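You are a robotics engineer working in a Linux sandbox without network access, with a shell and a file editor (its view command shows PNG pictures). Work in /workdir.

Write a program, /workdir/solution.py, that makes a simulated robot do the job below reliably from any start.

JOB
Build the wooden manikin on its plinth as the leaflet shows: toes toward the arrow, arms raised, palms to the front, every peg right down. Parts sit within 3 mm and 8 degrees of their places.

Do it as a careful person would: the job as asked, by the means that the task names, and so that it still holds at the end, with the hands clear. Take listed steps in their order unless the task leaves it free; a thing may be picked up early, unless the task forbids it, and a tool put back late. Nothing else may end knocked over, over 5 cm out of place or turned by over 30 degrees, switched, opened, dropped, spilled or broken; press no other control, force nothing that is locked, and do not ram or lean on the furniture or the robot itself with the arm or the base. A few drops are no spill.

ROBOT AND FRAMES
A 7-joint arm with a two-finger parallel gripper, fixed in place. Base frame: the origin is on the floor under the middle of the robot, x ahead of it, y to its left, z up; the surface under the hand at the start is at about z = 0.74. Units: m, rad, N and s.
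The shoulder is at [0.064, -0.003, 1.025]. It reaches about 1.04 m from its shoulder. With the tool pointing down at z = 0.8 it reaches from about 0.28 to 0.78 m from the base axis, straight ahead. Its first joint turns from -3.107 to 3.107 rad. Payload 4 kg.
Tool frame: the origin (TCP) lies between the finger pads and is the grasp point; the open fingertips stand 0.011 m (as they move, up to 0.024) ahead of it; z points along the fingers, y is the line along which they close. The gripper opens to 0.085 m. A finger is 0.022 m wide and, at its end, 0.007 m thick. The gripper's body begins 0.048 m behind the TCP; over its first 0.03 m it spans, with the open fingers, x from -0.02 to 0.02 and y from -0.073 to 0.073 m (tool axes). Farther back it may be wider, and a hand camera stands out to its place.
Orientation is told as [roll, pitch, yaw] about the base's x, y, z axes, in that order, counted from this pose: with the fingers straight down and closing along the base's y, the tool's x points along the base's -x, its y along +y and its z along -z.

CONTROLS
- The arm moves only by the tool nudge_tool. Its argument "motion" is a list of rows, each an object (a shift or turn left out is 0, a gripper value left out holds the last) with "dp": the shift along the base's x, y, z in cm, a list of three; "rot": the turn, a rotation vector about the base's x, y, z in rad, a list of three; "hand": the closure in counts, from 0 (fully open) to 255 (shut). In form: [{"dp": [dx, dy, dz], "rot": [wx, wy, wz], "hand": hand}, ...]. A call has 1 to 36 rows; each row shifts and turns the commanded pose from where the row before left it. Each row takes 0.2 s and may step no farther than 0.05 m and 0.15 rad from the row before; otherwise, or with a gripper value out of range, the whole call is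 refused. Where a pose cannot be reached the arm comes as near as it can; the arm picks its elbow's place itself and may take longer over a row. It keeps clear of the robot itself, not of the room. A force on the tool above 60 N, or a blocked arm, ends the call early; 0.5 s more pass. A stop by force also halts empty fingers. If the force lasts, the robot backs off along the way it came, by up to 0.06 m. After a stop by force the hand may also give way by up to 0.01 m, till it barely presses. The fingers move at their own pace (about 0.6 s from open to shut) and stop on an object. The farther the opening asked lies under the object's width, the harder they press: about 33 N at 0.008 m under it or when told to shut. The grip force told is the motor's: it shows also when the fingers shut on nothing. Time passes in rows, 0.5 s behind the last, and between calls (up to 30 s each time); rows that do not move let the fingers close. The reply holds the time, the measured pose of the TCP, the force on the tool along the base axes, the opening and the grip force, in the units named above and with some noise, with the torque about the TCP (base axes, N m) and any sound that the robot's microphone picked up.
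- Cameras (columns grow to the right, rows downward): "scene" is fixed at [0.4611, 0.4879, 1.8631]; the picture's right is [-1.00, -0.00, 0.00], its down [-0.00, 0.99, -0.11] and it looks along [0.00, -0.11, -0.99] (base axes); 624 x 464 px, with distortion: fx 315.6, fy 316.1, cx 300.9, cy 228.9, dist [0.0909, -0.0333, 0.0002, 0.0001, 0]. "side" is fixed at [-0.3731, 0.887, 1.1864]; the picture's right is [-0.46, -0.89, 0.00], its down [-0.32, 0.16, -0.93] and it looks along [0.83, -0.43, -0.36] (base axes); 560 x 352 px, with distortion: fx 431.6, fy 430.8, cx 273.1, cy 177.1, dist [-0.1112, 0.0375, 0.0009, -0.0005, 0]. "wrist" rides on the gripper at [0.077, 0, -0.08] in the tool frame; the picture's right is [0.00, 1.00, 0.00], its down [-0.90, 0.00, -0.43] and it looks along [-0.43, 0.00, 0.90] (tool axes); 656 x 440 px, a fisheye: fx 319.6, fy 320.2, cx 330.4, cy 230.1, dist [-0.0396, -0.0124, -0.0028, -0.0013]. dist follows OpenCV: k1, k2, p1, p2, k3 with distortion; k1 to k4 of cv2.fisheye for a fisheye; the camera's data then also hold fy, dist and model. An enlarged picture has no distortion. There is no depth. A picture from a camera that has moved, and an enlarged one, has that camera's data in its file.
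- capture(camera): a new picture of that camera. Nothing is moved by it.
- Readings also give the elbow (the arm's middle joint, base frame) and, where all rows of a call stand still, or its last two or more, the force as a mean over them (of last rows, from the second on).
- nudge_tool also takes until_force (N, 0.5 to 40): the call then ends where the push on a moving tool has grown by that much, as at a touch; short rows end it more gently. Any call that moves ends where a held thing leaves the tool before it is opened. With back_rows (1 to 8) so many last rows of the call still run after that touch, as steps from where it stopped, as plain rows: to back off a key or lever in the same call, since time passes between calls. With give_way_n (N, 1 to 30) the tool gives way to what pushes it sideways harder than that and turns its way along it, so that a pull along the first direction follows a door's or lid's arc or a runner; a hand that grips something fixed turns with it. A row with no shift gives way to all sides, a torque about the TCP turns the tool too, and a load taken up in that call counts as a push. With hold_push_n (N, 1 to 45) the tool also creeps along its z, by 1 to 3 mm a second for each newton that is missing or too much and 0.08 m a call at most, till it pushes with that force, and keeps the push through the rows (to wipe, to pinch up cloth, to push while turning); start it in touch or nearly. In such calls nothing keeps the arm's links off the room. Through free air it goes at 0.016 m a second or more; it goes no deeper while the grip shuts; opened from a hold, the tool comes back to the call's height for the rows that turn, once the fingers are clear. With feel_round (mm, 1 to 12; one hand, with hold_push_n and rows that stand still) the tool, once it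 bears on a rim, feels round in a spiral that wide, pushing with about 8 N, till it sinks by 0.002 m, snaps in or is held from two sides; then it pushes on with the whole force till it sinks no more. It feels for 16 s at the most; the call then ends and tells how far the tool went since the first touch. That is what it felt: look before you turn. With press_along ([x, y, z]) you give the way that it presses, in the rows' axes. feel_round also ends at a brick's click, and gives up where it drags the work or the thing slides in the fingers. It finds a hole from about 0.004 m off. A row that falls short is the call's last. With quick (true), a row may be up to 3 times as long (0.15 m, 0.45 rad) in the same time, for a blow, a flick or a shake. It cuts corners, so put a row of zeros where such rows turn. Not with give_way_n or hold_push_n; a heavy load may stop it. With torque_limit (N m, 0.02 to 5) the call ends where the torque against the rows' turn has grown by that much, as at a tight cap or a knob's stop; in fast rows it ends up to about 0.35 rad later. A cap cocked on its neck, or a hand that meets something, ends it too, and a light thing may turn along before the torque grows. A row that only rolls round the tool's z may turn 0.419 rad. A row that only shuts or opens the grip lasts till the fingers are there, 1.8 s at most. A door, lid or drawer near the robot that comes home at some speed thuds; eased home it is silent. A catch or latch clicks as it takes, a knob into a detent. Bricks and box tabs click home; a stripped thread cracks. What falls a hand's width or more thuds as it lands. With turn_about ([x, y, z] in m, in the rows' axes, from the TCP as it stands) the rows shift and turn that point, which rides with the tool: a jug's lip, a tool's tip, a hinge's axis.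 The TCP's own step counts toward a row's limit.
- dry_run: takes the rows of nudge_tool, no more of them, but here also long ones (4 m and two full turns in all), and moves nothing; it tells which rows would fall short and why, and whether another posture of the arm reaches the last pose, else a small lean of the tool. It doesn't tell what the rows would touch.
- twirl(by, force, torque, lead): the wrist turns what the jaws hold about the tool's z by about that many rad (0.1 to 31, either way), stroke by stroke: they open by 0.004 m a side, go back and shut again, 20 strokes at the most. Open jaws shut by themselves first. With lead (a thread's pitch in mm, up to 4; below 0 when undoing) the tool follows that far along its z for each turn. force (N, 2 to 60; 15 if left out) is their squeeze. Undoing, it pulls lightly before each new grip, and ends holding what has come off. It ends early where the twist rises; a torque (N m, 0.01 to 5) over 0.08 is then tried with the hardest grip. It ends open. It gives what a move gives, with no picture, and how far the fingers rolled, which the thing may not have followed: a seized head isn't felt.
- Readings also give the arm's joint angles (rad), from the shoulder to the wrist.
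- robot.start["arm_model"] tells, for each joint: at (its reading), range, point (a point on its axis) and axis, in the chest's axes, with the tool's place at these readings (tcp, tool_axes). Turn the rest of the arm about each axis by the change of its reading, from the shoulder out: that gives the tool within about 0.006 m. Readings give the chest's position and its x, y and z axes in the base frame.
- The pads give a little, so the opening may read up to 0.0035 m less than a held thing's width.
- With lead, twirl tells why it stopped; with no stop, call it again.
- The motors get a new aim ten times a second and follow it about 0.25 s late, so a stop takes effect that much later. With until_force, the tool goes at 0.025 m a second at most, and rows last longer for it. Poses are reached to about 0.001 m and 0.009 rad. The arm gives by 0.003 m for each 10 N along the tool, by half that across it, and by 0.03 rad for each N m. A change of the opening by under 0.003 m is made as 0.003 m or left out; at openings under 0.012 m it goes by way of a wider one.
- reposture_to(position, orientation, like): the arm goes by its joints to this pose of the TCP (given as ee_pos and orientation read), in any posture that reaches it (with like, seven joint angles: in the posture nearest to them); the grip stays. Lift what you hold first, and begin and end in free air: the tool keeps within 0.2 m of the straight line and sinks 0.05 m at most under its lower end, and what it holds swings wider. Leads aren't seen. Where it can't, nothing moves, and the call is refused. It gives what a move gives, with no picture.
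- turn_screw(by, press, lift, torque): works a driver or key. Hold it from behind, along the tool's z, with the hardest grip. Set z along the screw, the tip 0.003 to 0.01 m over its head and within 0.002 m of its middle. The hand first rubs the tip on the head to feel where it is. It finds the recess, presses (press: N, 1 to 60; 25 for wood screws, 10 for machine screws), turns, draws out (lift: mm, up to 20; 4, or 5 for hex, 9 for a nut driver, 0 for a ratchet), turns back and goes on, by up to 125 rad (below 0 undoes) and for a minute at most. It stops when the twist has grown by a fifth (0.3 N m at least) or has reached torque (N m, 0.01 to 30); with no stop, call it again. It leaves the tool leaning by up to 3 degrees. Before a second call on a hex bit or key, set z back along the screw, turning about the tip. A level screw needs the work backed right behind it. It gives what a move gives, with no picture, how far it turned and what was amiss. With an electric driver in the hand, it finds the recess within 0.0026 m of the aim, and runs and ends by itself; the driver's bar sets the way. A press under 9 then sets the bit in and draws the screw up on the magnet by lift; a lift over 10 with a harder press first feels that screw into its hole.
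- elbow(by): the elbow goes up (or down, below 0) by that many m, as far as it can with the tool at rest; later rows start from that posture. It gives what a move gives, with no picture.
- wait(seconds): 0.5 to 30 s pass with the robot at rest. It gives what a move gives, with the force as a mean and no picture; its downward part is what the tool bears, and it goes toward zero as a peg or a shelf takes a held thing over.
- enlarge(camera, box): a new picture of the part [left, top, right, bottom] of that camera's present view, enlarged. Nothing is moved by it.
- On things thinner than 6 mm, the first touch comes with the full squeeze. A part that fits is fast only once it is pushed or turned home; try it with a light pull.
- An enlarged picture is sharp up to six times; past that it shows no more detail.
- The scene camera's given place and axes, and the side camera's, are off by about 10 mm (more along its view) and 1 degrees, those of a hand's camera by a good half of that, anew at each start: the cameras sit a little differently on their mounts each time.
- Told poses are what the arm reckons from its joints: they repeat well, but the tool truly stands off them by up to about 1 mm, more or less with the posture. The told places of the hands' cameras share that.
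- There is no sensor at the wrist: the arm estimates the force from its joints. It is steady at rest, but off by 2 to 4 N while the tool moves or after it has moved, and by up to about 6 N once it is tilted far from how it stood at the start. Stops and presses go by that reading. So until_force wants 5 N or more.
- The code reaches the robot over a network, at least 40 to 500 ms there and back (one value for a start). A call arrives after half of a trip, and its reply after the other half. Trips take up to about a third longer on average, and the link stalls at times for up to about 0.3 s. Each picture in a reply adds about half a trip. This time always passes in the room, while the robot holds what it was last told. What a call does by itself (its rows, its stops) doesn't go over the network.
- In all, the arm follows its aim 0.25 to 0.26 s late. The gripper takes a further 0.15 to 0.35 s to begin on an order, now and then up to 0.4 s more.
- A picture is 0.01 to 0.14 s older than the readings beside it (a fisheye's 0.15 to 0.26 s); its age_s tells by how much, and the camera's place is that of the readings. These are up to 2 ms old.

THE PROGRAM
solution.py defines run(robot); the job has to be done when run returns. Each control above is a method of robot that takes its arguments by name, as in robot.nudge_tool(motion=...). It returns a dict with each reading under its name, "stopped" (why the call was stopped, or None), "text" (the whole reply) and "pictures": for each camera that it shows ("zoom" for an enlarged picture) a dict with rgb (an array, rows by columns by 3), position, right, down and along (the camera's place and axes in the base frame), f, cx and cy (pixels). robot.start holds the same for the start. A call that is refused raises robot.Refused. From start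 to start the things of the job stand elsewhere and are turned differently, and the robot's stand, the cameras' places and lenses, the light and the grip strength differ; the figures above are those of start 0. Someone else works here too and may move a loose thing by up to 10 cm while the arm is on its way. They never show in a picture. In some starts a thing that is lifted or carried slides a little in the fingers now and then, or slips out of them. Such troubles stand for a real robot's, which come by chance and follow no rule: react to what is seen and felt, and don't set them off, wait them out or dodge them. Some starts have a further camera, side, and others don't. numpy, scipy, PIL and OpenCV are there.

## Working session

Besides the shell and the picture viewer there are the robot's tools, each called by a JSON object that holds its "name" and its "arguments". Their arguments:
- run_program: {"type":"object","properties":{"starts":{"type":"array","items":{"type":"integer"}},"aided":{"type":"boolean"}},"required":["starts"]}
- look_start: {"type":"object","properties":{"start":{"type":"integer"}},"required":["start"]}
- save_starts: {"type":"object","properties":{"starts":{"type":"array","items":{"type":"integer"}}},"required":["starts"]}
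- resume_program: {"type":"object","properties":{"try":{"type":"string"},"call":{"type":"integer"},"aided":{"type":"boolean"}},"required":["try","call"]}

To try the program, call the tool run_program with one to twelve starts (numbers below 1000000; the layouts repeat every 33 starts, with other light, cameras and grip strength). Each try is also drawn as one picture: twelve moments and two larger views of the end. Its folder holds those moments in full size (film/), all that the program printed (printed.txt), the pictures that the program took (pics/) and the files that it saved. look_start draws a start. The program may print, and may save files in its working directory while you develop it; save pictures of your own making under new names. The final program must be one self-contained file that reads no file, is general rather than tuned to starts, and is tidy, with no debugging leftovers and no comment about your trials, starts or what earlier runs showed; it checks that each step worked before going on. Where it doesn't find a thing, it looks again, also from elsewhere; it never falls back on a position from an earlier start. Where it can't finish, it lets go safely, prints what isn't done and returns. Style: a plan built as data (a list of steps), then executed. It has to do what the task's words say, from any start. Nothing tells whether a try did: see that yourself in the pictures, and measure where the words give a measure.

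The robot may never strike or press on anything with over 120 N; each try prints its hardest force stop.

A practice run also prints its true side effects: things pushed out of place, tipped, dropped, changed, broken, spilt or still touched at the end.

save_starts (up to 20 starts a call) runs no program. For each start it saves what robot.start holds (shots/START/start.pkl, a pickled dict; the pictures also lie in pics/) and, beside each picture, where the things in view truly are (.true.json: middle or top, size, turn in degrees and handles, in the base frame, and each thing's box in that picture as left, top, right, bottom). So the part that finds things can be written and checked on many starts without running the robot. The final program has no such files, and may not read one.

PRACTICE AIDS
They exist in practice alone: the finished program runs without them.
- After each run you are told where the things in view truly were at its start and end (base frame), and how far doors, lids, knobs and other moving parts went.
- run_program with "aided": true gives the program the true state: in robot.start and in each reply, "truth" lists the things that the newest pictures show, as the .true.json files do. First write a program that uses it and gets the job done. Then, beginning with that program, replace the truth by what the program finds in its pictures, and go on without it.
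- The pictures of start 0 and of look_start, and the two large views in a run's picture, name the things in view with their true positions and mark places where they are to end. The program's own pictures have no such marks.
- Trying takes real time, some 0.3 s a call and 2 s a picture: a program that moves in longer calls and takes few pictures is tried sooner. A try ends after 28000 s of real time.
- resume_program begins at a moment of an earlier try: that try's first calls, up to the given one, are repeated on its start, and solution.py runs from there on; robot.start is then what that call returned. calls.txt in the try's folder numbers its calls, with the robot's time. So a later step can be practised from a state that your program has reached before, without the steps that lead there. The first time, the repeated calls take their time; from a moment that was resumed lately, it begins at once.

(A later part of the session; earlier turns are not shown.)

```bash
cd /workdir; wc -l dev/src/*.py; cat dev/src/50_job.py
```

```text
   135 dev/src/00_head.py
   208 dev/src/10_models.py
   394 dev/src/20_vision.py
   361 dev/src/30_arm.py
   410 dev/src/35_finding.py
   210 dev/src/40_plan.py
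   438 dev/src/50_job.py
  2156 total


# ---------------------------------------------------------------- the job

@dataclass(frozen=True)
class Step:
    name: str
    kind: Kind
    sockets: tuple        # (the name of a part, the number of its socket) for each peg
    turn: float = 0.0     # about the vertical, from the plinth


# The leaflet's order; it leaves free which side of a pair comes first.
PLAN = [
    Step('right foot', FOOT, (('plinth', 0),)),
    Step('left foot', FOOT, (('plinth', 1),)),
    Step('right shin', SHIN, (('right foot', 0),)),
    Step('left shin', SHIN, (('left foot', 0),)),
    Step('right thigh', THIGH, (('right shin', 0),)),
    Step('left thigh', THIGH, (('left shin', 0),)),
    Step('hips', HIPS, (('right thigh', 0), ('left thigh', 0))),
    Step('chest', CHEST, (('hips', 0),)),
    Step('head', HEAD, (('chest', 0),)),
    Step('right upper arm', UPPER_ARM, (('chest', 1),), np.pi),
    Step('left upper arm', UPPER_ARM, (('chest', 2),)),
    Step('right forearm', FOREARM, (('right upper arm', 0),)),
    Step('left forearm', FOREARM, (('left upper arm', 0),)),
    Step('right hand', HAND, (('right forearm', 0),)),
    Step('left hand', HAND, (('left forearm', 0),)),
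]

# Where a peg tries for its socket: mm away from the camera, and sideways.
SEARCH = [(0, 0), (0, 0), (1, 0), (-1, 0), (0, 1), (0, -1), (2, 0), (-2, 0)]
CLEAR = PEG + 3 * MM      # how high over its place a part is lined up
SEATED = 1.0 * MM         # a part that stands no higher than this is right down
PATIENCE = 8              # tries in a row without a step forward
TIME_LIMIT = 2700         # seconds


class Hand:
    """Takes, holds and puts down parts."""

    def __init__(self, eyes, finder):
        self.eyes, self.finder, self.arm, self.room = eyes, finder, eyes.arm, eyes.room

    def look_again(self, part):
        """Corrects a loose part's pose by a close picture."""
        views, others = [self.eyes.close_up(part.middle, 2.6 * part.kind.radius)], self.room.things(part)
        seen = fit(part, views, others, NEAR, slack((2, 2, 3), (2, 2, 0.5)))
        share = support(seen, views, others)
        log('   at pick', (seen.middle - part.middle) * 1e3, difference(seen.pose, part.pose)[0] / DEG, '%.2f' % share)  # dev
        if share < 0.5:
            keep('gone', (part, views))  # dev
            self.room.lose(part)
            raise Trouble(f'a {part.kind.name} is not where it was')
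        part.pose = seen.pose

    def take(self, part, move):
        arm, tip = self.arm, Z * fingertip(move.width)
        arm.open_to(move.width + OPEN_BY)
        arm.travel(backed_off(part.pose @ move.grip))
        self.look_again(part)
        tool = part.pose @ move.grip
        arm.settle(backed_off(tool), tip)
        blocked = arm.straight(tool, 0.005, until_force=7)
        if not blocked:
            arm.settle(tool, tip)
            log('   open %.1f' % (arm.opening * 1e3 - move.width * 1e3), (apply(arm.tool, tip) - apply(tool, tip)) * 1e3)  # dev
            arm.open_to(0.0)
        log('   closed %.1f for %.1f' % (arm.opening * 1e3, move.width * 1e3), arm.force, arm.reply['grasp_force'])  # dev
        if blocked or abs(arm.opening - move.width + 0.5 * MM) > 3.5 * MM:
            self.room.lose(part)
            arm.open_to(max(arm.opening, move.width) + OPEN_BY)
            arm.straight(backed_off(arm.tool), 0.01)
            raise Trouble(f'the fingers did not close on the {part.kind.name}')
        self.room.loose.remove(part)
        held = inverse(arm.tool) @ part.pose
        arm.held = Part(part.kind, shifted(held, -Y * apply(held @ move.grip, tip)[1]))
        arm.nudge([row(Z * 0.003)] * 5 + [row(Z * 0.01)] * 3)

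    def picture(self, rested=False):
        return self.eyes.close_up(self.arm.load.middle, 2.3 * self.arm.held.kind.radius + 0.012, rested)

    def seek(self, views):
        """Where the held part is seen: as it was thought to lie, close to that, and wherever it may have slid to.

        Each of the three comes with its merit; the farther it would have swung, the less that is.
        """
        tool, before, others = self.arm.tool, self.arm.load, self.room.things()
        pads = apply(tool, Z * (fingertip(self.arm.opening) - 0.01))

        def rated(part):
            swing = np.linalg.norm(difference(part.pose, before.pose)[0])
            return support(part, views, others) + 0.15 * socket_support(part, views, others) - 0.25 * swing, part

        def fitted(swing, shift, reaches, turns, shifts):
            start = Part(before.kind, moved(before.pose, np.r_[tool[:3, 1] * swing * DEG, shift], pads))
            stiffness = slack(turns, shifts, tool[:3, :3])
            return rated(fit(start, views, others, reaches, stiffness, apply(inverse(before.pose), pads), sockets=True))

        found = [fitted(0, 0 * Z, NEAR[1:], (2, 3, 3), 0.5)]
        found += [fitted(swing, 0 * Z, NEAR, (2.5, 8, 4), (4, 0.6, 4)) for swing in (0, -6, 6, -13, 13, -21, 21)]
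        if max(merit for merit, _ in found) < 0.62:
            found += [fitted(swing, shift, WIDE[1:], (5, 15, 6), (8, 1, 8)) for swing in np.arange(-5, 6) * 11
                      for shift in (0 * Z, -0.008 * Z, 0.008 * tool[:3, 2])]
        for m, p in (rated(before), found[0], max(found, key=lambda f: f[0])): log('      seek', (apply(p.pose, apply(inverse(before.pose), pads)) - pads) @ tool[:3, :3] * 1e3, difference(p.pose, before.pose)[0] @ tool[:3, :3] / DEG, '%.2f' % m)  # dev
        return rated(before), found[0], max(found, key=lambda f: f[0])

    def measure(self, views):
        """Finds how the part lies in the fingers; tells whether it was seen well."""
        views = [view.carried_to(self.arm.tool) for view in views]
        _, close, best = self.seek(views)
        merit, part = best if best[0] > close[0] + 0.06 else close
        if merit < 0.65 or merit > close[0]: keep('held', (part, views, self.arm.load))  # dev
        if merit > 0.4:
            turned_part, lead = squared(part, views, self.room.things(), 6 * DEG)
            self.arm.held = Part(part.kind, inverse(self.arm.tool) @ (turned_part if lead > 1 else part).pose)
        return merit > 0.4

    def has_slid(self, view):
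        """Tells whether the part has clearly slid in the fingers, and if so notes how it lies now."""
        (unmoved, before), _, (merit, part) = self.seek([view])
        slide = np.linalg.norm(np.cross(part.skin - before.skin, unit(part.skin - view.eye)), axis=1).max()
        log('   slid? %.1f mm, %.2f -> %.2f' % (slide * 1e3, unmoved, merit))  # dev
        if slide < 1 * MM or merit < max(unmoved + 0.16, 0.5):
            return False
        self.arm.held = Part(part.kind, inverse(self.arm.tool) @ part.pose)
        return True

    def let_go(self):
        """Opens the fingers and draws them back; gives the part."""
        arm, part = self.arm, self.arm.load
        arm.held = None
        arm.open_to(arm.opening + OPEN_BY)
        arm.straight(backed_off(arm.tool), 0.005)
        return part

    def put_down(self, rest=None):
        """Sets the held part on the table, at a site if it can, and looks how it lies."""
        arm = self.arm
        for _ in range(2):
            self.measure([self.picture()])
            if not rest or rest.cost_as_held(arm.held, arm.opening) == np.inf:
                rest = Planner(self.room).rest_for(arm.held, arm.opening, arm.tool[:3, 3])
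            tool = rest.pose @ inverse(arm.held.pose)
            arm.travel(raised(tool))
        if not arm.straight(raised(tool, 0.005), 0.005, until_force=6):
            arm.settle(raised(tool, 0.005), arm.held.middle)
            arm.slide(-Z * 0.007, 0.001, until_force=5)
        part = self.let_go()
        self.room.lose(part)
        self.finder.examine(part.middle)


class Builder:
    """Works through the plan."""

    def __init__(self, robot):
        self.room = Room(Linkage(robot.start))
        self.arm = Arm(robot, self.room)
        _CLOCK[0] = self.arm  # dev
        self.eyes = Eyes(robot, self.arm)
        self.finder = Finder(robot, self.eyes, [step.kind for step in PLAN])
        self.hand = Hand(self.eyes, self.finder)
        self.under_way = None           # the step whose part is being carried
        self.aim = None                 # the pose that it is carried to

    # ------------------------------------------------------------ the figure

    def parents(self, step):
        return [self.room.plinth if name == 'plinth' else self.room.built[name] for name, _ in step.sockets]

    def mouths(self, step):
        return np.array([apply(part.pose, part.kind.sockets[k]) for part, (_, k) in zip(self.parents(step), step.sockets)])

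    def goal(self, step):
        """Where a step's part belongs, by where the parts under it are."""
        mouths = self.mouths(step)
        yaw = heading(mouths[1] - mouths[0]) if len(mouths) > 1 else heading(self.room.plinth.pose[:3, 0]) + step.turn
        return flat_pose(*mouths.mean(0), yaw)

    def measure_parents(self, step, views):
        """Corrects the poses of the parts under a step; tells whether they were seen well."""
        for part in self.parents(step):
            others = self.room.things(part)
            stiffness = slack((0.2, 0.2, 1) if part.kind is PLINTH else (0.7, 0.7, 1.5), (1.5, 1.5, 0.3))
            seen = fit(part, views, others, NEAR, stiffness)
            share = support(seen, views, others)
            log('   socket', part.kind.name, (seen.middle - part.middle) * 1e3, difference(seen.pose, part.pose)[0] / DEG, '%.2f' % share)  # dev
            if share < 0.35:
                keep('socket', (part, views))  # dev
                return False
            part.pose = seen.pose
        return True

    def inspect(self, step):
        """Measures how a built part sits; gives how far it stands above its place."""
        part, views = self.room.built[step.name], []
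        for enough in (0.5, 0.45, 0.37):
            views += self.eyes.look_around(part.middle - Z * 0.01, 0.13, 2, views, best_slant=0.9, distances=(0.22,))
            self.measure_parents(step, views)
            goal, others = self.goal(step), self.room.things(part)
            found = [fit(Part(part.kind, raised(goal, height * MM)), views, others, NEAR,
                         slack((2 + height, 2 + height, 3), (0.7, 0.7, 3)), 0 * Z) for height in (0, 3, 6, 9)]
            seen = max(found, key=lambda p: support(p, views, others))
            spin, shift = difference(seen.pose, goal)
            log('   SITS', step.name, shift * 1e3, spin / DEG, '%.2f' % support(seen, views, others))  # dev
            keep('sits', (step.name, seen, views))  # dev
            if support(seen, views, others) > enough and np.linalg.norm(shift[:2]) < 2.5 * MM:
                part.pose = seen.pose
                return shift[2]
        if not self.finder.follow_plinth():
            self.room.lose(part)
        raise Trouble(f'the {step.name} is not in its place')

    def press(self, part, proud):
        """Presses a part down with the shut fingertips."""
        self.arm.open_to(0.0)
        tool = Planner(self.room).pressing_pose(part)
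        self.arm.travel(raised(tool, 0.025))
        self.arm.settle(raised(tool, 0.005), Z * fingertip(0.0))
        self.arm.slide(-Z * (proud + 0.01), 0.001, until_force=8)
        log('   pressed', (self.arm.tool - tool)[:3, 3] * 1e3, self.arm.force)  # dev
        self.arm.slide(Z * (proud + 0.03), 0.005)

    def make_sure(self, step):
        """Sees to it that a built part is right down."""
        for _ in range(3):
            proud = self.inspect(step)
            if proud < SEATED:
                return
            self.press(self.room.built[step.name], proud)
        if self.inspect(step) > 2 * SEATED:
            self.room.loose.append(self.room.built.pop(step.name))
            raise Trouble(f'the {step.name} does not go down')

    def review(self):
        """Checks the plinth, and the topmost parts, which show that those under them are in place too."""
        self.finder.follow_plinth()
        for step in reversed(PLAN):
            bearing = {name for other in PLAN if other.name in self.room.built for name, _ in other.sockets}
            if step.name in self.room.built and step.name not in bearing:
                self.make_sure(step)

    # ------------------------------------------------------------ pegs into sockets

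    def tool_for(self, step):
        """The best pose of the tool that has the held part in its place."""
        held = self.arm.held
        sites = Planner(self.room).goal_sites(step.kind, self.goal(step))
        costs = [site.cost_as_held(held, self.arm.opening) + np.linalg.norm(difference(site.pose, self.aim)[0]) * 2 for site in sites]
        if min(costs) == np.inf:
            raise Trouble(f'the {step.name} cannot be set in as it lies in the fingers')
        self.aim = sites[np.argmin(costs)].pose
        return self.aim @ inverse(held.pose)

    def spying_poses(self, step):
        """Two poses above the goal from which the camera sees past the held part to the sockets."""
        arm, shape, cloud = self.arm, self.arm.shape(), self.room.cloud(self.mouths(step).mean(0))
        tool = self.tool_for(step)
        rim = np.vstack([mouth + turned([(-4 * MM, 9 * MM)])[::2] for mouth in self.mouths(step)])
        solids = gripper(arm.opening)[1][:7] + [planes @ inverse(arm.held.pose) for planes in arm.held.kind.faces]
        shifts, merits = [], []
        for shift in itertools.product(*[np.arange(-2, 3) * 0.015] * 2, (0.028, 0.045)):
            T = shifted(tool, shift)
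            if arm.linkage.solve(T)[1][0] > 0 and self.room.gap(T, shape, cloud) > 4 * MM:
                hidden = np.any([crosses(planes, self.eyes.mount[:3, 3], apply(inverse(T), rim)) for planes in solids], 0)
                shifts.append(shift)
                merits.append(-hidden.mean() - 3 * np.linalg.norm(shift))
        if not shifts:
            raise Trouble(f'there is no room above the place of the {step.name}')
        shifts, sight = np.array(shifts), unit(rim.mean(0) - apply(tool, self.eyes.mount[:3, 3]))
        last = shifts[np.argmax(merits)]
        first = shifts[np.argmax(merits + 8 * np.minimum(np.linalg.norm(np.cross(shifts - last, sight), axis=1), 0.05))]
        return shifted(tool, first), shifted(tool, last)

    def take_aim(self, step):
        """Measures the held part and its sockets from right above them, and brings its peg close to them."""
        sockets, held = [], []
        for tool in self.spying_poses(step):
            self.arm.travel(tool)
            if step.kind is FOOT:
                sockets.append(self.eyes.close_up(self.room.plinth.middle, 0.19))
            else:
                sockets.append(self.eyes.close_up(self.mouths(step).mean(0) - Z * 0.012, 0.1))
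            held.append(self.hand.picture(True))
        keep('aim', (step.name, self.parents(step), sockets, held, self.arm.load, self.room.things()))  # dev
        if not self.hand.measure(held) and not self.hand.measure(held[1:]):
            raise Trouble(f'the {step.name} is not seen well in the fingers')
        for view in sockets:
            view.hiding = [Part(step.kind, view.tool @ self.arm.held.pose)]
        if not self.measure_parents(step, sockets):
            raise Trouble(f'the place of the {step.name} is not seen where it was')
        self.arm.travel(raised(self.tool_for(step), 0.024))
        self.arm.straight(raised(self.tool_for(step), CLEAR), 0.005, until_force=6)

    def line_up(self, step, height, offset):
        """Brings the held part upright to a height over its place, and so far beside it; gives a last picture of it."""
        for _ in range(5):
            view, tool = self.hand.picture(), self.tool_for(step)
            away = unit((self.aim[:3, 3] - view.eye) * (1, 1, 0))
            tool = shifted(tool, Z * height + (offset[0] * away + offset[1] * np.cross(Z, away)) * MM)
            if not self.arm.trim(tool, apply(self.arm.held.pose, -Z * PEG)):
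                tip = apply(self.arm.held.pose, -Z * PEG); log('   lined up', _, (apply(self.arm.tool, tip) - apply(tool, tip)) * 1e3, difference(self.arm.tool, tool)[0] / DEG)  # dev
                keep('over', (step.name, self.room.things(), view, self.arm.load))  # dev
                return view
        log('   not lined up')  # dev
        return self.hand.picture()

    def miss(self, step):
        """How far the held part is from its place."""
        return self.arm.load.pose[:3, 3] - self.goal(step)[:3, 3]

    def push_home(self, step):
        """Pushes the lined-up part down, easing it where it sticks; tells whether it went in."""
        for force, enough in ((6, 2 * MM), (8, 3.5 * MM), (10, 5.5 * MM)):
            base = self.arm.force  # dev
            self.arm.slide(-Z * (self.miss(step)[2] + 2.5 * MM), 0.001, until_force=force)
            log('   down to %.1f' % (self.miss(step)[2] * 1e3), self.arm.force - base)  # dev
            view = self.hand.picture()
            self.hand.has_slid(view)
            keep('down', (step.name, self.room.things(), view, self.arm.load))  # dev
            miss = self.miss(step)
            log('   miss', miss * 1e3)  # dev
            if np.linalg.norm(miss[:2]) > 3 * MM or miss[2] > 7.5 * MM or self.arm.load.pose[2, 2] < np.cos(9 * DEG):
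                return False
            if miss[2] < enough:
                return True
            self.line_up(step, miss[2] + 1 * MM, (0, 0))
        return False

    def insert(self, step):
        """Brings the held part over its sockets, pushes it home and lets go."""
        measured = None
        for k, offset in enumerate(SEARCH):
            if k == 1 or self.arm.held is not measured:
                self.take_aim(step)
                if self.hand.has_slid(self.line_up(step, CLEAR, offset)):
                    self.arm.slide(Z * 0.01, 0.005)
                    self.take_aim(step)
                measured = self.arm.held
            self.line_up(step, CLEAR, offset)
            if self.push_home(step):
                self.under_way, self.room.built[step.name] = None, Part(step.kind, self.goal(step))
                self.hand.let_go()
                return
            self.arm.slide(Z * (CLEAR - self.miss(step)[2]), 0.002)
        raise Trouble(f'the {step.name} does not find its socket')

    # ------------------------------------------------------------ the course of the work

    def pending(self):
        return [step for step in PLAN if step.name not in self.room.built]

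    def choose(self, steps):
        """Which of some like steps to take first, with which part and move, so that the other one stays easy too."""
        parts = [part for part in self.room.loose if part.kind is steps[0].kind]
        options = []
        for step, part in itertools.product(steps, parts):
            move = Planner(self.room).next_move(part, self.goal(step))
            if move:
                planner = Planner(self.room.after(step.name, part, self.goal(step)))
                later = [planner.next_move(other, self.goal(last))
                         for last, other in itertools.product(steps, parts) if last is not step and other is not part]
                options.append((move.cost + sum(m.cost if m else 20 for m in later), step, part, move))
        if not options:
            raise Trouble(f'there is no way to take a {steps[0].kind.name}')
        return min(options, key=lambda option: option[0])[1:]

    def advance(self):
        """Builds the next part in, or brings it to where it can be taken better."""
        steps = [step for step in self.pending() if step.kind is self.pending()[0].kind]
        if all(part.kind is not steps[0].kind for part in self.room.loose):
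            self.finder.find_again(steps[0].kind)
        step, part, move = self.choose(steps)
        log('==', step.name, 'cost %.2f' % move.cost, 'final' if move.target.final else 'rest %.0f' % (np.arccos(move.target.pose[2, 2]) / DEG), 'w %.1f' % (move.width * 1e3), 'tilts %.0f %.0f' % tuple(np.arccos(-(T @ move.grip)[2, 2]) / DEG for T in (part.pose, move.target.pose)), 'tcp', move.grip[:3, 3] * 1e3)  # dev
        self.hand.take(part, move)
        if move.target.final:
            self.under_way, self.aim = step, move.target.pose
            self.insert(step)
            self.make_sure(step)
        else:
            self.hand.put_down(move.target)

    def recover(self):
        """After trouble: frees the hand, and checks the figure. A part that slipped over its place may be in it."""
        step, self.under_way = self.under_way, None
        self.arm.slide(Z * 0.025, 0.005, until_force=8)
        if self.arm.held:
            self.hand.put_down()
        elif step and np.linalg.norm(self.room.last_seen[step.kind] - self.goal(step)[:3, 3]) < 0.075:
            self.room.built[step.name] = Part(step.kind, self.goal(step))
        self.review()

    def build(self):
        self.arm.slide(Z * max(0.0, 1.07 - self.arm.tool[2, 3]))
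        self.finder.explore()
        keep('room', dict(table=self.room.table, edges=self.room.edges, leaflet=self.room.leaflet, trays=self.room.trays, plinth=self.room.plinth, loose=self.room.loose, errors=self.arm.errors))  # dev
        log('explored; missing', [k.name for k in self.finder.missing()], 'surveys', self.finder.surveys, self.arm.errors * 1e3)  # dev
        best, tries, troubled = 0, 0, False
        while tries < PATIENCE:
            try:
                if troubled:
                    self.recover()
                elif not self.pending():
                    self.review()
                troubled = False
                if not self.pending():
                    return
                self.advance()
            except Trouble as trouble:
                print('Trouble:', trouble)
                log('TROUBLE', trouble)  # dev
                troubled = True
            best, tries = (len(self.room.built), 0) if len(self.room.built) > best else (best, tries + 1)
        raise Trouble('there were too many tries in vain')

    def withdraw(self):
        """Lets go of what is held, and takes the hand well away from the figure."""
        if self.arm.held:
            self.hand.put_down()
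        if self.room.plinth:
            side = heading(self.room.plinth.middle)
            self.arm.travel(hanging(turn(Z * (side - np.copysign(0.7, side))) @ (0.5, 0, 1.1)))


def run(robot):
    _LOG[0] = _LOG[0] or open('log.txt', 'w')  # dev
    builder = Builder(robot)
    for phase, deadline in ((builder.build, TIME_LIMIT), (builder.withdraw, np.inf)):
        try:
            builder.arm.deadline = deadline
            phase()
        except (Trouble, TimeUp) as trouble:
            print('Given up:', trouble)
    left = [step.name for step in builder.pending()]
    print('Not done: ' + ', '.join(left) if left else 'The manikin is built.')
    log('END', left, 'cpu %.0f' % _time.process_time())  # dev
```

```bash
cd /workdir; cat dev/src/00_head.py dev/src/10_models.py
```

```text
"""Builds the wooden manikin on its plinth, in the leaflet's order.

The hand camera is calibrated on the plinth, and every part is found by fitting its outline to
enlarged pictures. Each step of PLAN takes one part, measures it in the fingers, pushes its peg
home and looks whether it sits. Lengths are in metres, except in the part drawings (millimetres).
Poses are 4 x 4 matrices in the base frame.
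"""
import copy
import itertools
from dataclasses import dataclass
from functools import cached_property, lru_cache

import cv2
import numpy as np
from scipy import ndimage
from scipy.spatial import ConvexHull, cKDTree
from scipy.spatial.transform import Rotation

MM = 0.001
DEG = np.pi / 180
X, Y, Z = np.eye(3)
DOWN = np.diag([-1.0, 1.0, -1.0])


class Trouble(Exception):
    """A step did not work, and may be tried again."""


class TimeUp(Exception):
    """The work has taken so long that it is given up."""


# ---------------------------------------------------------------- geometry

def unit(v):
    v = np.asarray(v, float)
    return v / np.linalg.norm(v, axis=-1, keepdims=True)


def turn(vector):
    return cv2.Rodrigues(np.asarray(vector, float))[0]


def turn_vector(R):
    return Rotation.from_matrix(R).as_rotvec()


def pose(R=np.eye(3), p=(0, 0, 0)):
    T = np.eye(4)
    T[:3, :3], T[:3, 3] = R, p
    return T


def flat_pose(x, y, z, yaw=0.0):
    return pose(turn(Z * yaw), (x, y, z))


def inverse(T):
    return pose(T[:3, :3].T, -T[:3, :3].T @ T[:3, 3])


def apply(T, points):
    return np.asarray(points) @ T[:3, :3].T + T[:3, 3]


def shifted(T, shift):
    return pose(T[:3, :3], T[:3, 3] + shift)


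def moved(T, step, pivot):
    """A pose turned about a pivot by a step's first half, and shifted by its second."""
    R = turn(step[:3])
    return pose(R @ T[:3, :3], R @ (T[:3, 3] - pivot) + pivot + step[3:])


def difference(A, B):
    """The turn vector and the shift that lead from pose B to pose A."""
    return turn_vector(A[:3, :3] @ B[:3, :3].T), A[:3, 3] - B[:3, 3]


def tipped_up(direction):
    """The shortest turn that takes a direction to the vertical."""
    direction = unit(direction)
    axis = np.cross(direction, Z)
    sine = np.linalg.norm(axis)
    return turn((axis / sine if sine > 1e-9 else X) * np.arctan2(sine, direction[2]))


def heading(v):
    return float(np.arctan2(v[1], v[0]))


def wrapped(angle, period=2 * np.pi):
    return (angle + period / 2) % period - period / 2


def thinned(points, cell):
    """One of the points from each cell of a grid."""
    keys = np.round(points / cell).astype(np.int64) @ 100000 ** np.arange(points.shape[1])
    return points[np.unique(keys, return_index=True)[1]]


def box_corners(low, high):
    return np.array(list(itertools.product(*zip(low, high))), float)


def skin(corners, cell):
    """Points all over the convex hull of some corners."""
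    points = [corners]
    for a, b, c in corners[ConvexHull(corners).simplices]:
        n = int(max(np.linalg.norm([b - a, c - a, c - b], axis=1)) / cell * 1.5) + 1
        i, j = np.triu_indices(n + 1)
        points.append(a + np.outer(i, b - a) / n + np.outer(j - i, c - a) / n)
    return thinned(np.vstack(points), cell)


def faces(corners):
    """The planes (normal, offset) that bound the convex hull of some corners."""
    planes = ConvexHull(corners).equations
    return planes[np.unique(np.round(planes * (300, 300, 300, 20000)), axis=0, return_index=True)[1]]


def beyond(planes, points):
    """How far points lie outside a convex solid; less than the truth off its edges."""
    return (points @ planes[:, :3].T + planes[:, 3]).max(-1)


def crosses(planes, eye, points):
    """Whether the line of sight to each point runs through a convex solid."""
    start = planes[:, :3] @ eye + planes[:, 3]
    rate = (points - eye) @ planes[:, :3].T + 1e-12
    share = -start / rate
    enter = np.where(rate < 0, share, 0).max(1)
    return enter < np.where(rate > 0, share, 1).min(1).clip(None, 1)


# ---------------------------------------------------------------- the parts
# A part's origin is the root of its peg, z runs up the figure and the figure faces -y.

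TABLE = 0.74
TRAY_HEIGHT = 17.5 * MM
PLINTH_HEIGHT = 20 * MM
PEG = 10.5 * MM
LEAFLET = np.array([(x, y, z) for y in (-0.22, 0.22) for x, z in ((-0.008, 0), (0.15, 0.25), (0.24, 0.25), (0.24, 0))])
MOUTH, BORE, CHAMFER = 3.75 * MM, 2.95 * MM, 0.8 * MM


def turned(rings, squash=1.0):
    """A turned piece from (height, radius) pairs; squash flattens it from front to back."""
    a = np.arange(32) * np.pi / 16
    return np.vstack([np.c_[r * np.cos(a), r * squash * np.sin(a), np.full(32, z)] for z, r in rings])


def ball(x, z, radius, top):
    a = np.linspace(-1.5, np.arcsin((top - z) / radius), 13)
    return turned(zip(z + radius * np.sin(a), radius * np.cos(a))) + X * x


def peg(x=0):
    return np.vstack([box_corners((x - 3, -3, -10.1), (x + 3, 3, 0)),
                      box_corners((x - 2.6, -2.6, -10.5), (x + 2.6, 2.6, -10.1))])


def shoe(sections, bevel=1.8):
    """A bevelled block from (y, half width at the sole, half width at the top, height) sections."""
    points = []
    for i, (y, sole, top, height) in enumerate(sections):
        inward = -1 if i == 0 else 1 if i == len(sections) - 1 else 0
        for width, z, up in ((sole, 0, 1), (top, height, -1)):
            for a, b, c in bevel * np.array([(0, 1, 1), (1, 1, 0), (1, 0, 1), (.3, 1, .3), (.42, .42, .42)]):
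                points += [(side * (width - a), y + inward * b, z + up * c) for side in (-1, 1)]
    return np.array(points)


def steady_ups(pieces):
    """The directions that can point up when a body of convex pieces rests on a flat top."""
    hulls = [ConvexHull(piece) for piece in pieces]
    weight = np.average([skin(piece, 3 * MM).mean(0) for piece in pieces], 0, [hull.volume for hull in hulls])
    hull = ConvexHull(np.vstack(pieces))
    spokes, normals = hull.points[hull.simplices] - weight, hull.equations[:, :3]
    sides = np.einsum('ijk,ik->ij', np.cross(spokes, np.roll(spokes, 1, 1)), normals)
    return -normals[(sides > -1e-9).all(1) | (sides < 1e-9).all(1)]


@dataclass(eq=False)
class Kind:
    name: str
    pieces: list      # convex pieces
    sockets: list     # the middle of each socket's mouth
    ways: int         # in how many turns about z it looks the same
    rests: list       # directions that point up when it lies or stands on a flat top
    grips: list       # (point, closing line, cost)

    def __post_init__(self):
        self.pieces = [np.asarray(piece, float) * MM for piece in self.pieces]
        self.sockets = [np.array(socket, float) * MM for socket in self.sockets]
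        self.grips = [(np.array(point) * MM, unit(line), cost) for point, line, cost in self.grips]
        self.corners = np.vstack(self.pieces)
        self.middle = (self.corners.min(0) + self.corners.max(0)) / 2
        self.skin = np.vstack([skin(piece, 2.5 * MM) for piece in self.pieces])
        self.sparse_skin = thinned(self.skin, 7 * MM)
        self.faces = [faces(piece) for piece in self.pieces]
        self.radius = np.linalg.norm(self.corners - self.middle, axis=1).max()
        self.turns = [flat_pose(0, 0, 0, 2 * np.pi * k / self.ways) for k in range(self.ways)]
        self.steady = steady_ups(self.pieces)
        self.lies = [self.steady[np.argmax(self.steady @ up)] for up in self.rests]
        self.rests = thinned(np.array([T[:3, :3] @ up for up in self.lies for T in self.turns]), 0.3)

    def resting(self, up, yaw, x=0.0, y=0.0):
        """Its pose on the table with a direction of its own pointing up, and its middle over a place."""
        R = turn(Z * yaw) @ tipped_up(up)
        return pose(R, (*((x, y) - (R @ self.middle)[:2]), TABLE - (self.corners @ R[2]).min()))


def all_round(point, cost, axis=Z):
    """Grips across a round piece, closing from any side."""
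    return [(point, turn(unit(axis) * a) @ Y, cost) for a in np.arange(12) * np.pi / 12]


END_TO_END = ((0, 0, 10), Z, 1.0)

TRAYS = [Kind(name, [box_corners((-x / 2, -y / 2, -TRAY_HEIGHT / MM), (x / 2, y / 2, 0))], [], 2, [Z], [])
         for name, x, y in (('long tray', 250, 150), ('short tray', 230, 150), ('small tray', 110, 50))]
PLINTH = Kind('plinth', [box_corners((-70, -52.5, -20), (70, 52.5, 0))],
              [(-17, 7.5, 0), (17, 7.5, 0)], 1, [Z], [])
ARROW = np.array([(-12, -38, 0), (12, -38, 0), (0, -50, 0)]) * MM
FOOT = Kind('foot',
            [shoe([(11, 7, 6.7, 14.3), (-8.1, 8.2, 7.8, 14.4), (-28.1, 10.2, 9.7, 8.7), (-40.2, 6.5, 6.2, 5.8)]),
             ball(0, 21.2, 8, 26), peg()],
            [(0, 0, 26)], 1, [(0, .28, .96), X, -X, (0, -.83, .56), -Y],
            [((0, -2, 8), X, 0), ((0, -27, 4.5), X, 0.6), ((0, 0, 3.5), Y, 0.8), END_TO_END,
             ((0, -18, 6), (0, -.14, 1), 0.8), ((0, -27, 4.5), (0, -.13, 1), 0.8), *all_round((0, 0, 21.2), 0.6)])
SHIN = Kind('shin', [turned([(0, 6.25), (16, 8.45), (37.8, 9.05), (53, 7.2)]), ball(0, 58.7, 9.05, 64), peg()],
            [(0, 0, 64)], 4, [Z, X], [*all_round((0, 0, 37.8), 0), *all_round((0, 0, 58.7), 0.8), END_TO_END])
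THIGH = Kind('thigh', [turned([(0, 7.85), (16.4, 11.05), (39.1, 12.2), (54.5, 9.8)]), ball(0, 59.7, 10.5, 66), peg()],
             [(0, 0, 66)], 4, [Z, X], [*all_round((0, 0, 39.1), 0), *all_round((0, 0, 59.7), 0.8), END_TO_END])
HIPS = Kind('hips',
            [turned([(0, 26.1), (6.4, 29.4), (19.7, 27.5), (23.8, 26.1), (36.5, 19.1)], .62),
             ball(0, 39, 15, 48), peg(-17), peg(17)],
            [(0, 0, 48)], 2, [Z, Y], [((0, 0, 8), Y, 0), ((0, 0, 8), X, 0.5), *all_round((0, 0, 39), 0.9)])
CHEST = Kind('chest',
             [turned([(0, 16), (8, 21), (27.4, 27.3), (36.5, 28.3), (41.4, 27), (46.6, 20.1)], .64),
              ball(0, 53.3, 8, 58), ball(-35, 43.6, 9, 49), ball(35, 43.6, 9, 49), peg()],
             [(0, 0, 58), (-35, 0, 49), (35, 0, 49)], 2, [Z, (0, 1, .21)],
             [((0, 0, 35), Y, 0), ((0, 0, 31), X, 0.6), END_TO_END, *all_round((0, 0, 53.3), 1.1)])
HEAD = Kind('head',
            [turned([(5.6, 5.9), (14.3, 12.2), (17.4, 13.8), (29.7, 16.5), (34.1, 16.7), (42.2, 13.9),
                     (45.4, 12.05), (48.1, 8.75), (50.6, 2.5)]), turned([(0, 6.2), (6.6, 6.2)]), peg()],
            [], 4, [Z, (1, 0, .25)], [*all_round((0, 0, 32.5), 0), END_TO_END])
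UPPER_ARM = Kind('upper arm',
                 [turned([(0, 7.25), (13, 8.2), (29.2, 7.15), (41.2, 5.85)]) @ turn(Y * 75.5 * DEG).T + (5.55, 0, 9.55),
                  turned([(0, 6.8), (5.9, 9.1), (9.5, 9), (14.4, 7.75), (17.9, 3.35), (18.3, .5)]),
                  ball(52, 23.7, 8, 28.5), peg()],
                 [(52, 0, 28.5)], 1,
                 [(-.45, 0, .89), *((x, side * y, z) for x, y, z in ((-.13, .93, .34), Y, (.2, .6, -.8)) for side in (1, -1))],
                 [((0, 0, 7.5), Y, 0), ((0, 0, 8), (52, 0, 15.7), 1.0), ((0, 0, 8), Z, 1.2),
                  *all_round((19, 0, 13), 0.3, (4, 0, 1)), *all_round((52, 0, 23.7), 1.5)])
FOREARM = Kind('forearm', [turned([(0, 6.45), (10.6, 7.7), (24.6, 7.55), (34.5, 6.1)]), ball(0, 41.5, 7.5, 46), peg()],
               [(0, 0, 46)], 4, [Z, X], [*all_round((0, 0, 24.6), 0), *all_round((0, 0, 41.5), 0.8), END_TO_END])
HAND = Kind('hand', [turned([(0, 7.5), (12.1, 10.8), (24.6, 10.05), (28.2, 9.1), (36, 4.05)], .55), peg()],
            [], 2, [Z, Y], [((0, 0, 19), Y, 0), ((0, 0, 17), X, 0.3), END_TO_END])
KINDS = (FOOT, SHIN, THIGH, HIPS, CHEST, HEAD, UPPER_ARM, FOREARM, HAND)


@dataclass(eq=False)
class Part:
    kind: Kind
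    pose: np.ndarray

    @property
    def middle(self):
        return apply(self.pose, self.kind.middle)

    @property
    def pieces(self):
        return [apply(self.pose, piece) for piece in self.kind.pieces]

    @property
    def skin(self):
        return apply(self.pose, self.kind.skin)


# ---------------------------------------------------------------- the gripper, in the tool's frame

FULL_OPENING = 0.085
PAD_LENGTH, PAD_WIDTH = 37.5 * MM, 22 * MM


def fingertip(opening):
    """How far the fingertips stand ahead of the TCP."""
    return np.sqrt(0.0575 ** 2 - (opening / 2 - 0.0055) ** 2) - 0.033


@lru_cache(maxsize=None)
def gripper_shape(opening_mm):
    w, tip = opening_mm / 2, fingertip(opening_mm * MM) / MM
    swing = np.arcsin((42.5 - 5.5) / 57.5) - np.arcsin((w - 5.5) / 57.5) - 0.13
    hinge = np.array([30.6 + 31.8 * np.cos(swing), -83 + 31.8 * np.sin(swing)])
    outlines = [(11, [(w, tip), (w + 7.5, tip), (w + 14.5, tip - 25), (w + 14.5, tip - 38), (w, tip - 38)]),
                (13.5, [(w + 2, tip - 37), (w + 16, tip - 33), (w + 32, tip - 47), (w + 2, tip - 50)]),
                (20, [(w + 2, tip - 40), (w + 32, tip - 47), hinge + (7, 0), (37, -95), (7, -80)])]
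    pieces = [np.array([(x, side * y, z) for x in (-half, half) for y, z in outline])
              for half, outline in outlines for side in (-1, 1)]
    pieces += [box_corners((-31, -25, -95), (31, 25, -60)),
               turned([(-85, 39), (-140, 39), (-155, 46), (-310, 46)])[::4] * (1.05, 1.05, 1),
               box_corners((-58, -18, -114), (0, 18, -74)),
               box_corners((0, -45, -165), (73, 45, -135)),
               np.vstack([box_corners((64, -14, -108), (100, 14, -83)), box_corners((30, -8, -125), (40, 8, -100))])]
    pieces = [piece * MM for piece in pieces]
    return pieces, [faces(piece) for piece in pieces]


def gripper(opening):
    """The convex pieces of the fingers, the body and the camera, and their faces."""
    return gripper_shape(round(opening / MM * 2) / 2)


class Shape:
    """The gripper and what it holds, as convex pieces that each keep a margin around them."""

    MARGINS = np.array([0, 0, 1, 1, 3, 3, 3, 8, 8, 8, 8]) * MM

    def __init__(self, opening, held=None):
        pieces, planes = gripper(opening)
        margins = list(self.MARGINS)
        if held:
            box = apply(held.pose, box_corners(held.kind.corners.min(0), held.kind.corners.max(0)))
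            pieces, planes, margins = pieces + [box], planes + [faces(box)], margins + [0]
        self.planes = np.vstack([p - (0, 0, 0, margin) for p, margin in zip(planes, margins)])
        self.starts = np.cumsum([0] + [len(p) for p in planes[:-1]])
        self.corners = np.vstack(pieces)
        self.margins = np.repeat(margins, [len(piece) for piece in pieces])
        self.low, self.high = self.corners.min(0) - 0.04, self.corners.max(0) + 0.04

    def lowest(self, tools):
        """The height of its lowest point at some tool poses."""
        return (tools[..., 2, :3] @ self.corners.T - self.margins).min(-1) + tools[..., 2, 3]

    def gap(self, points):
        """Its distance from some points in the tool's frame, up to 0.04 m."""
        points = points[((points > self.low) & (points < self.high)).all(1)]
        sides = self.planes[:, :3] @ points.T + self.planes[:, 3:]
        return np.maximum.reduceat(sides, self.starts).min(initial=0.04)
```

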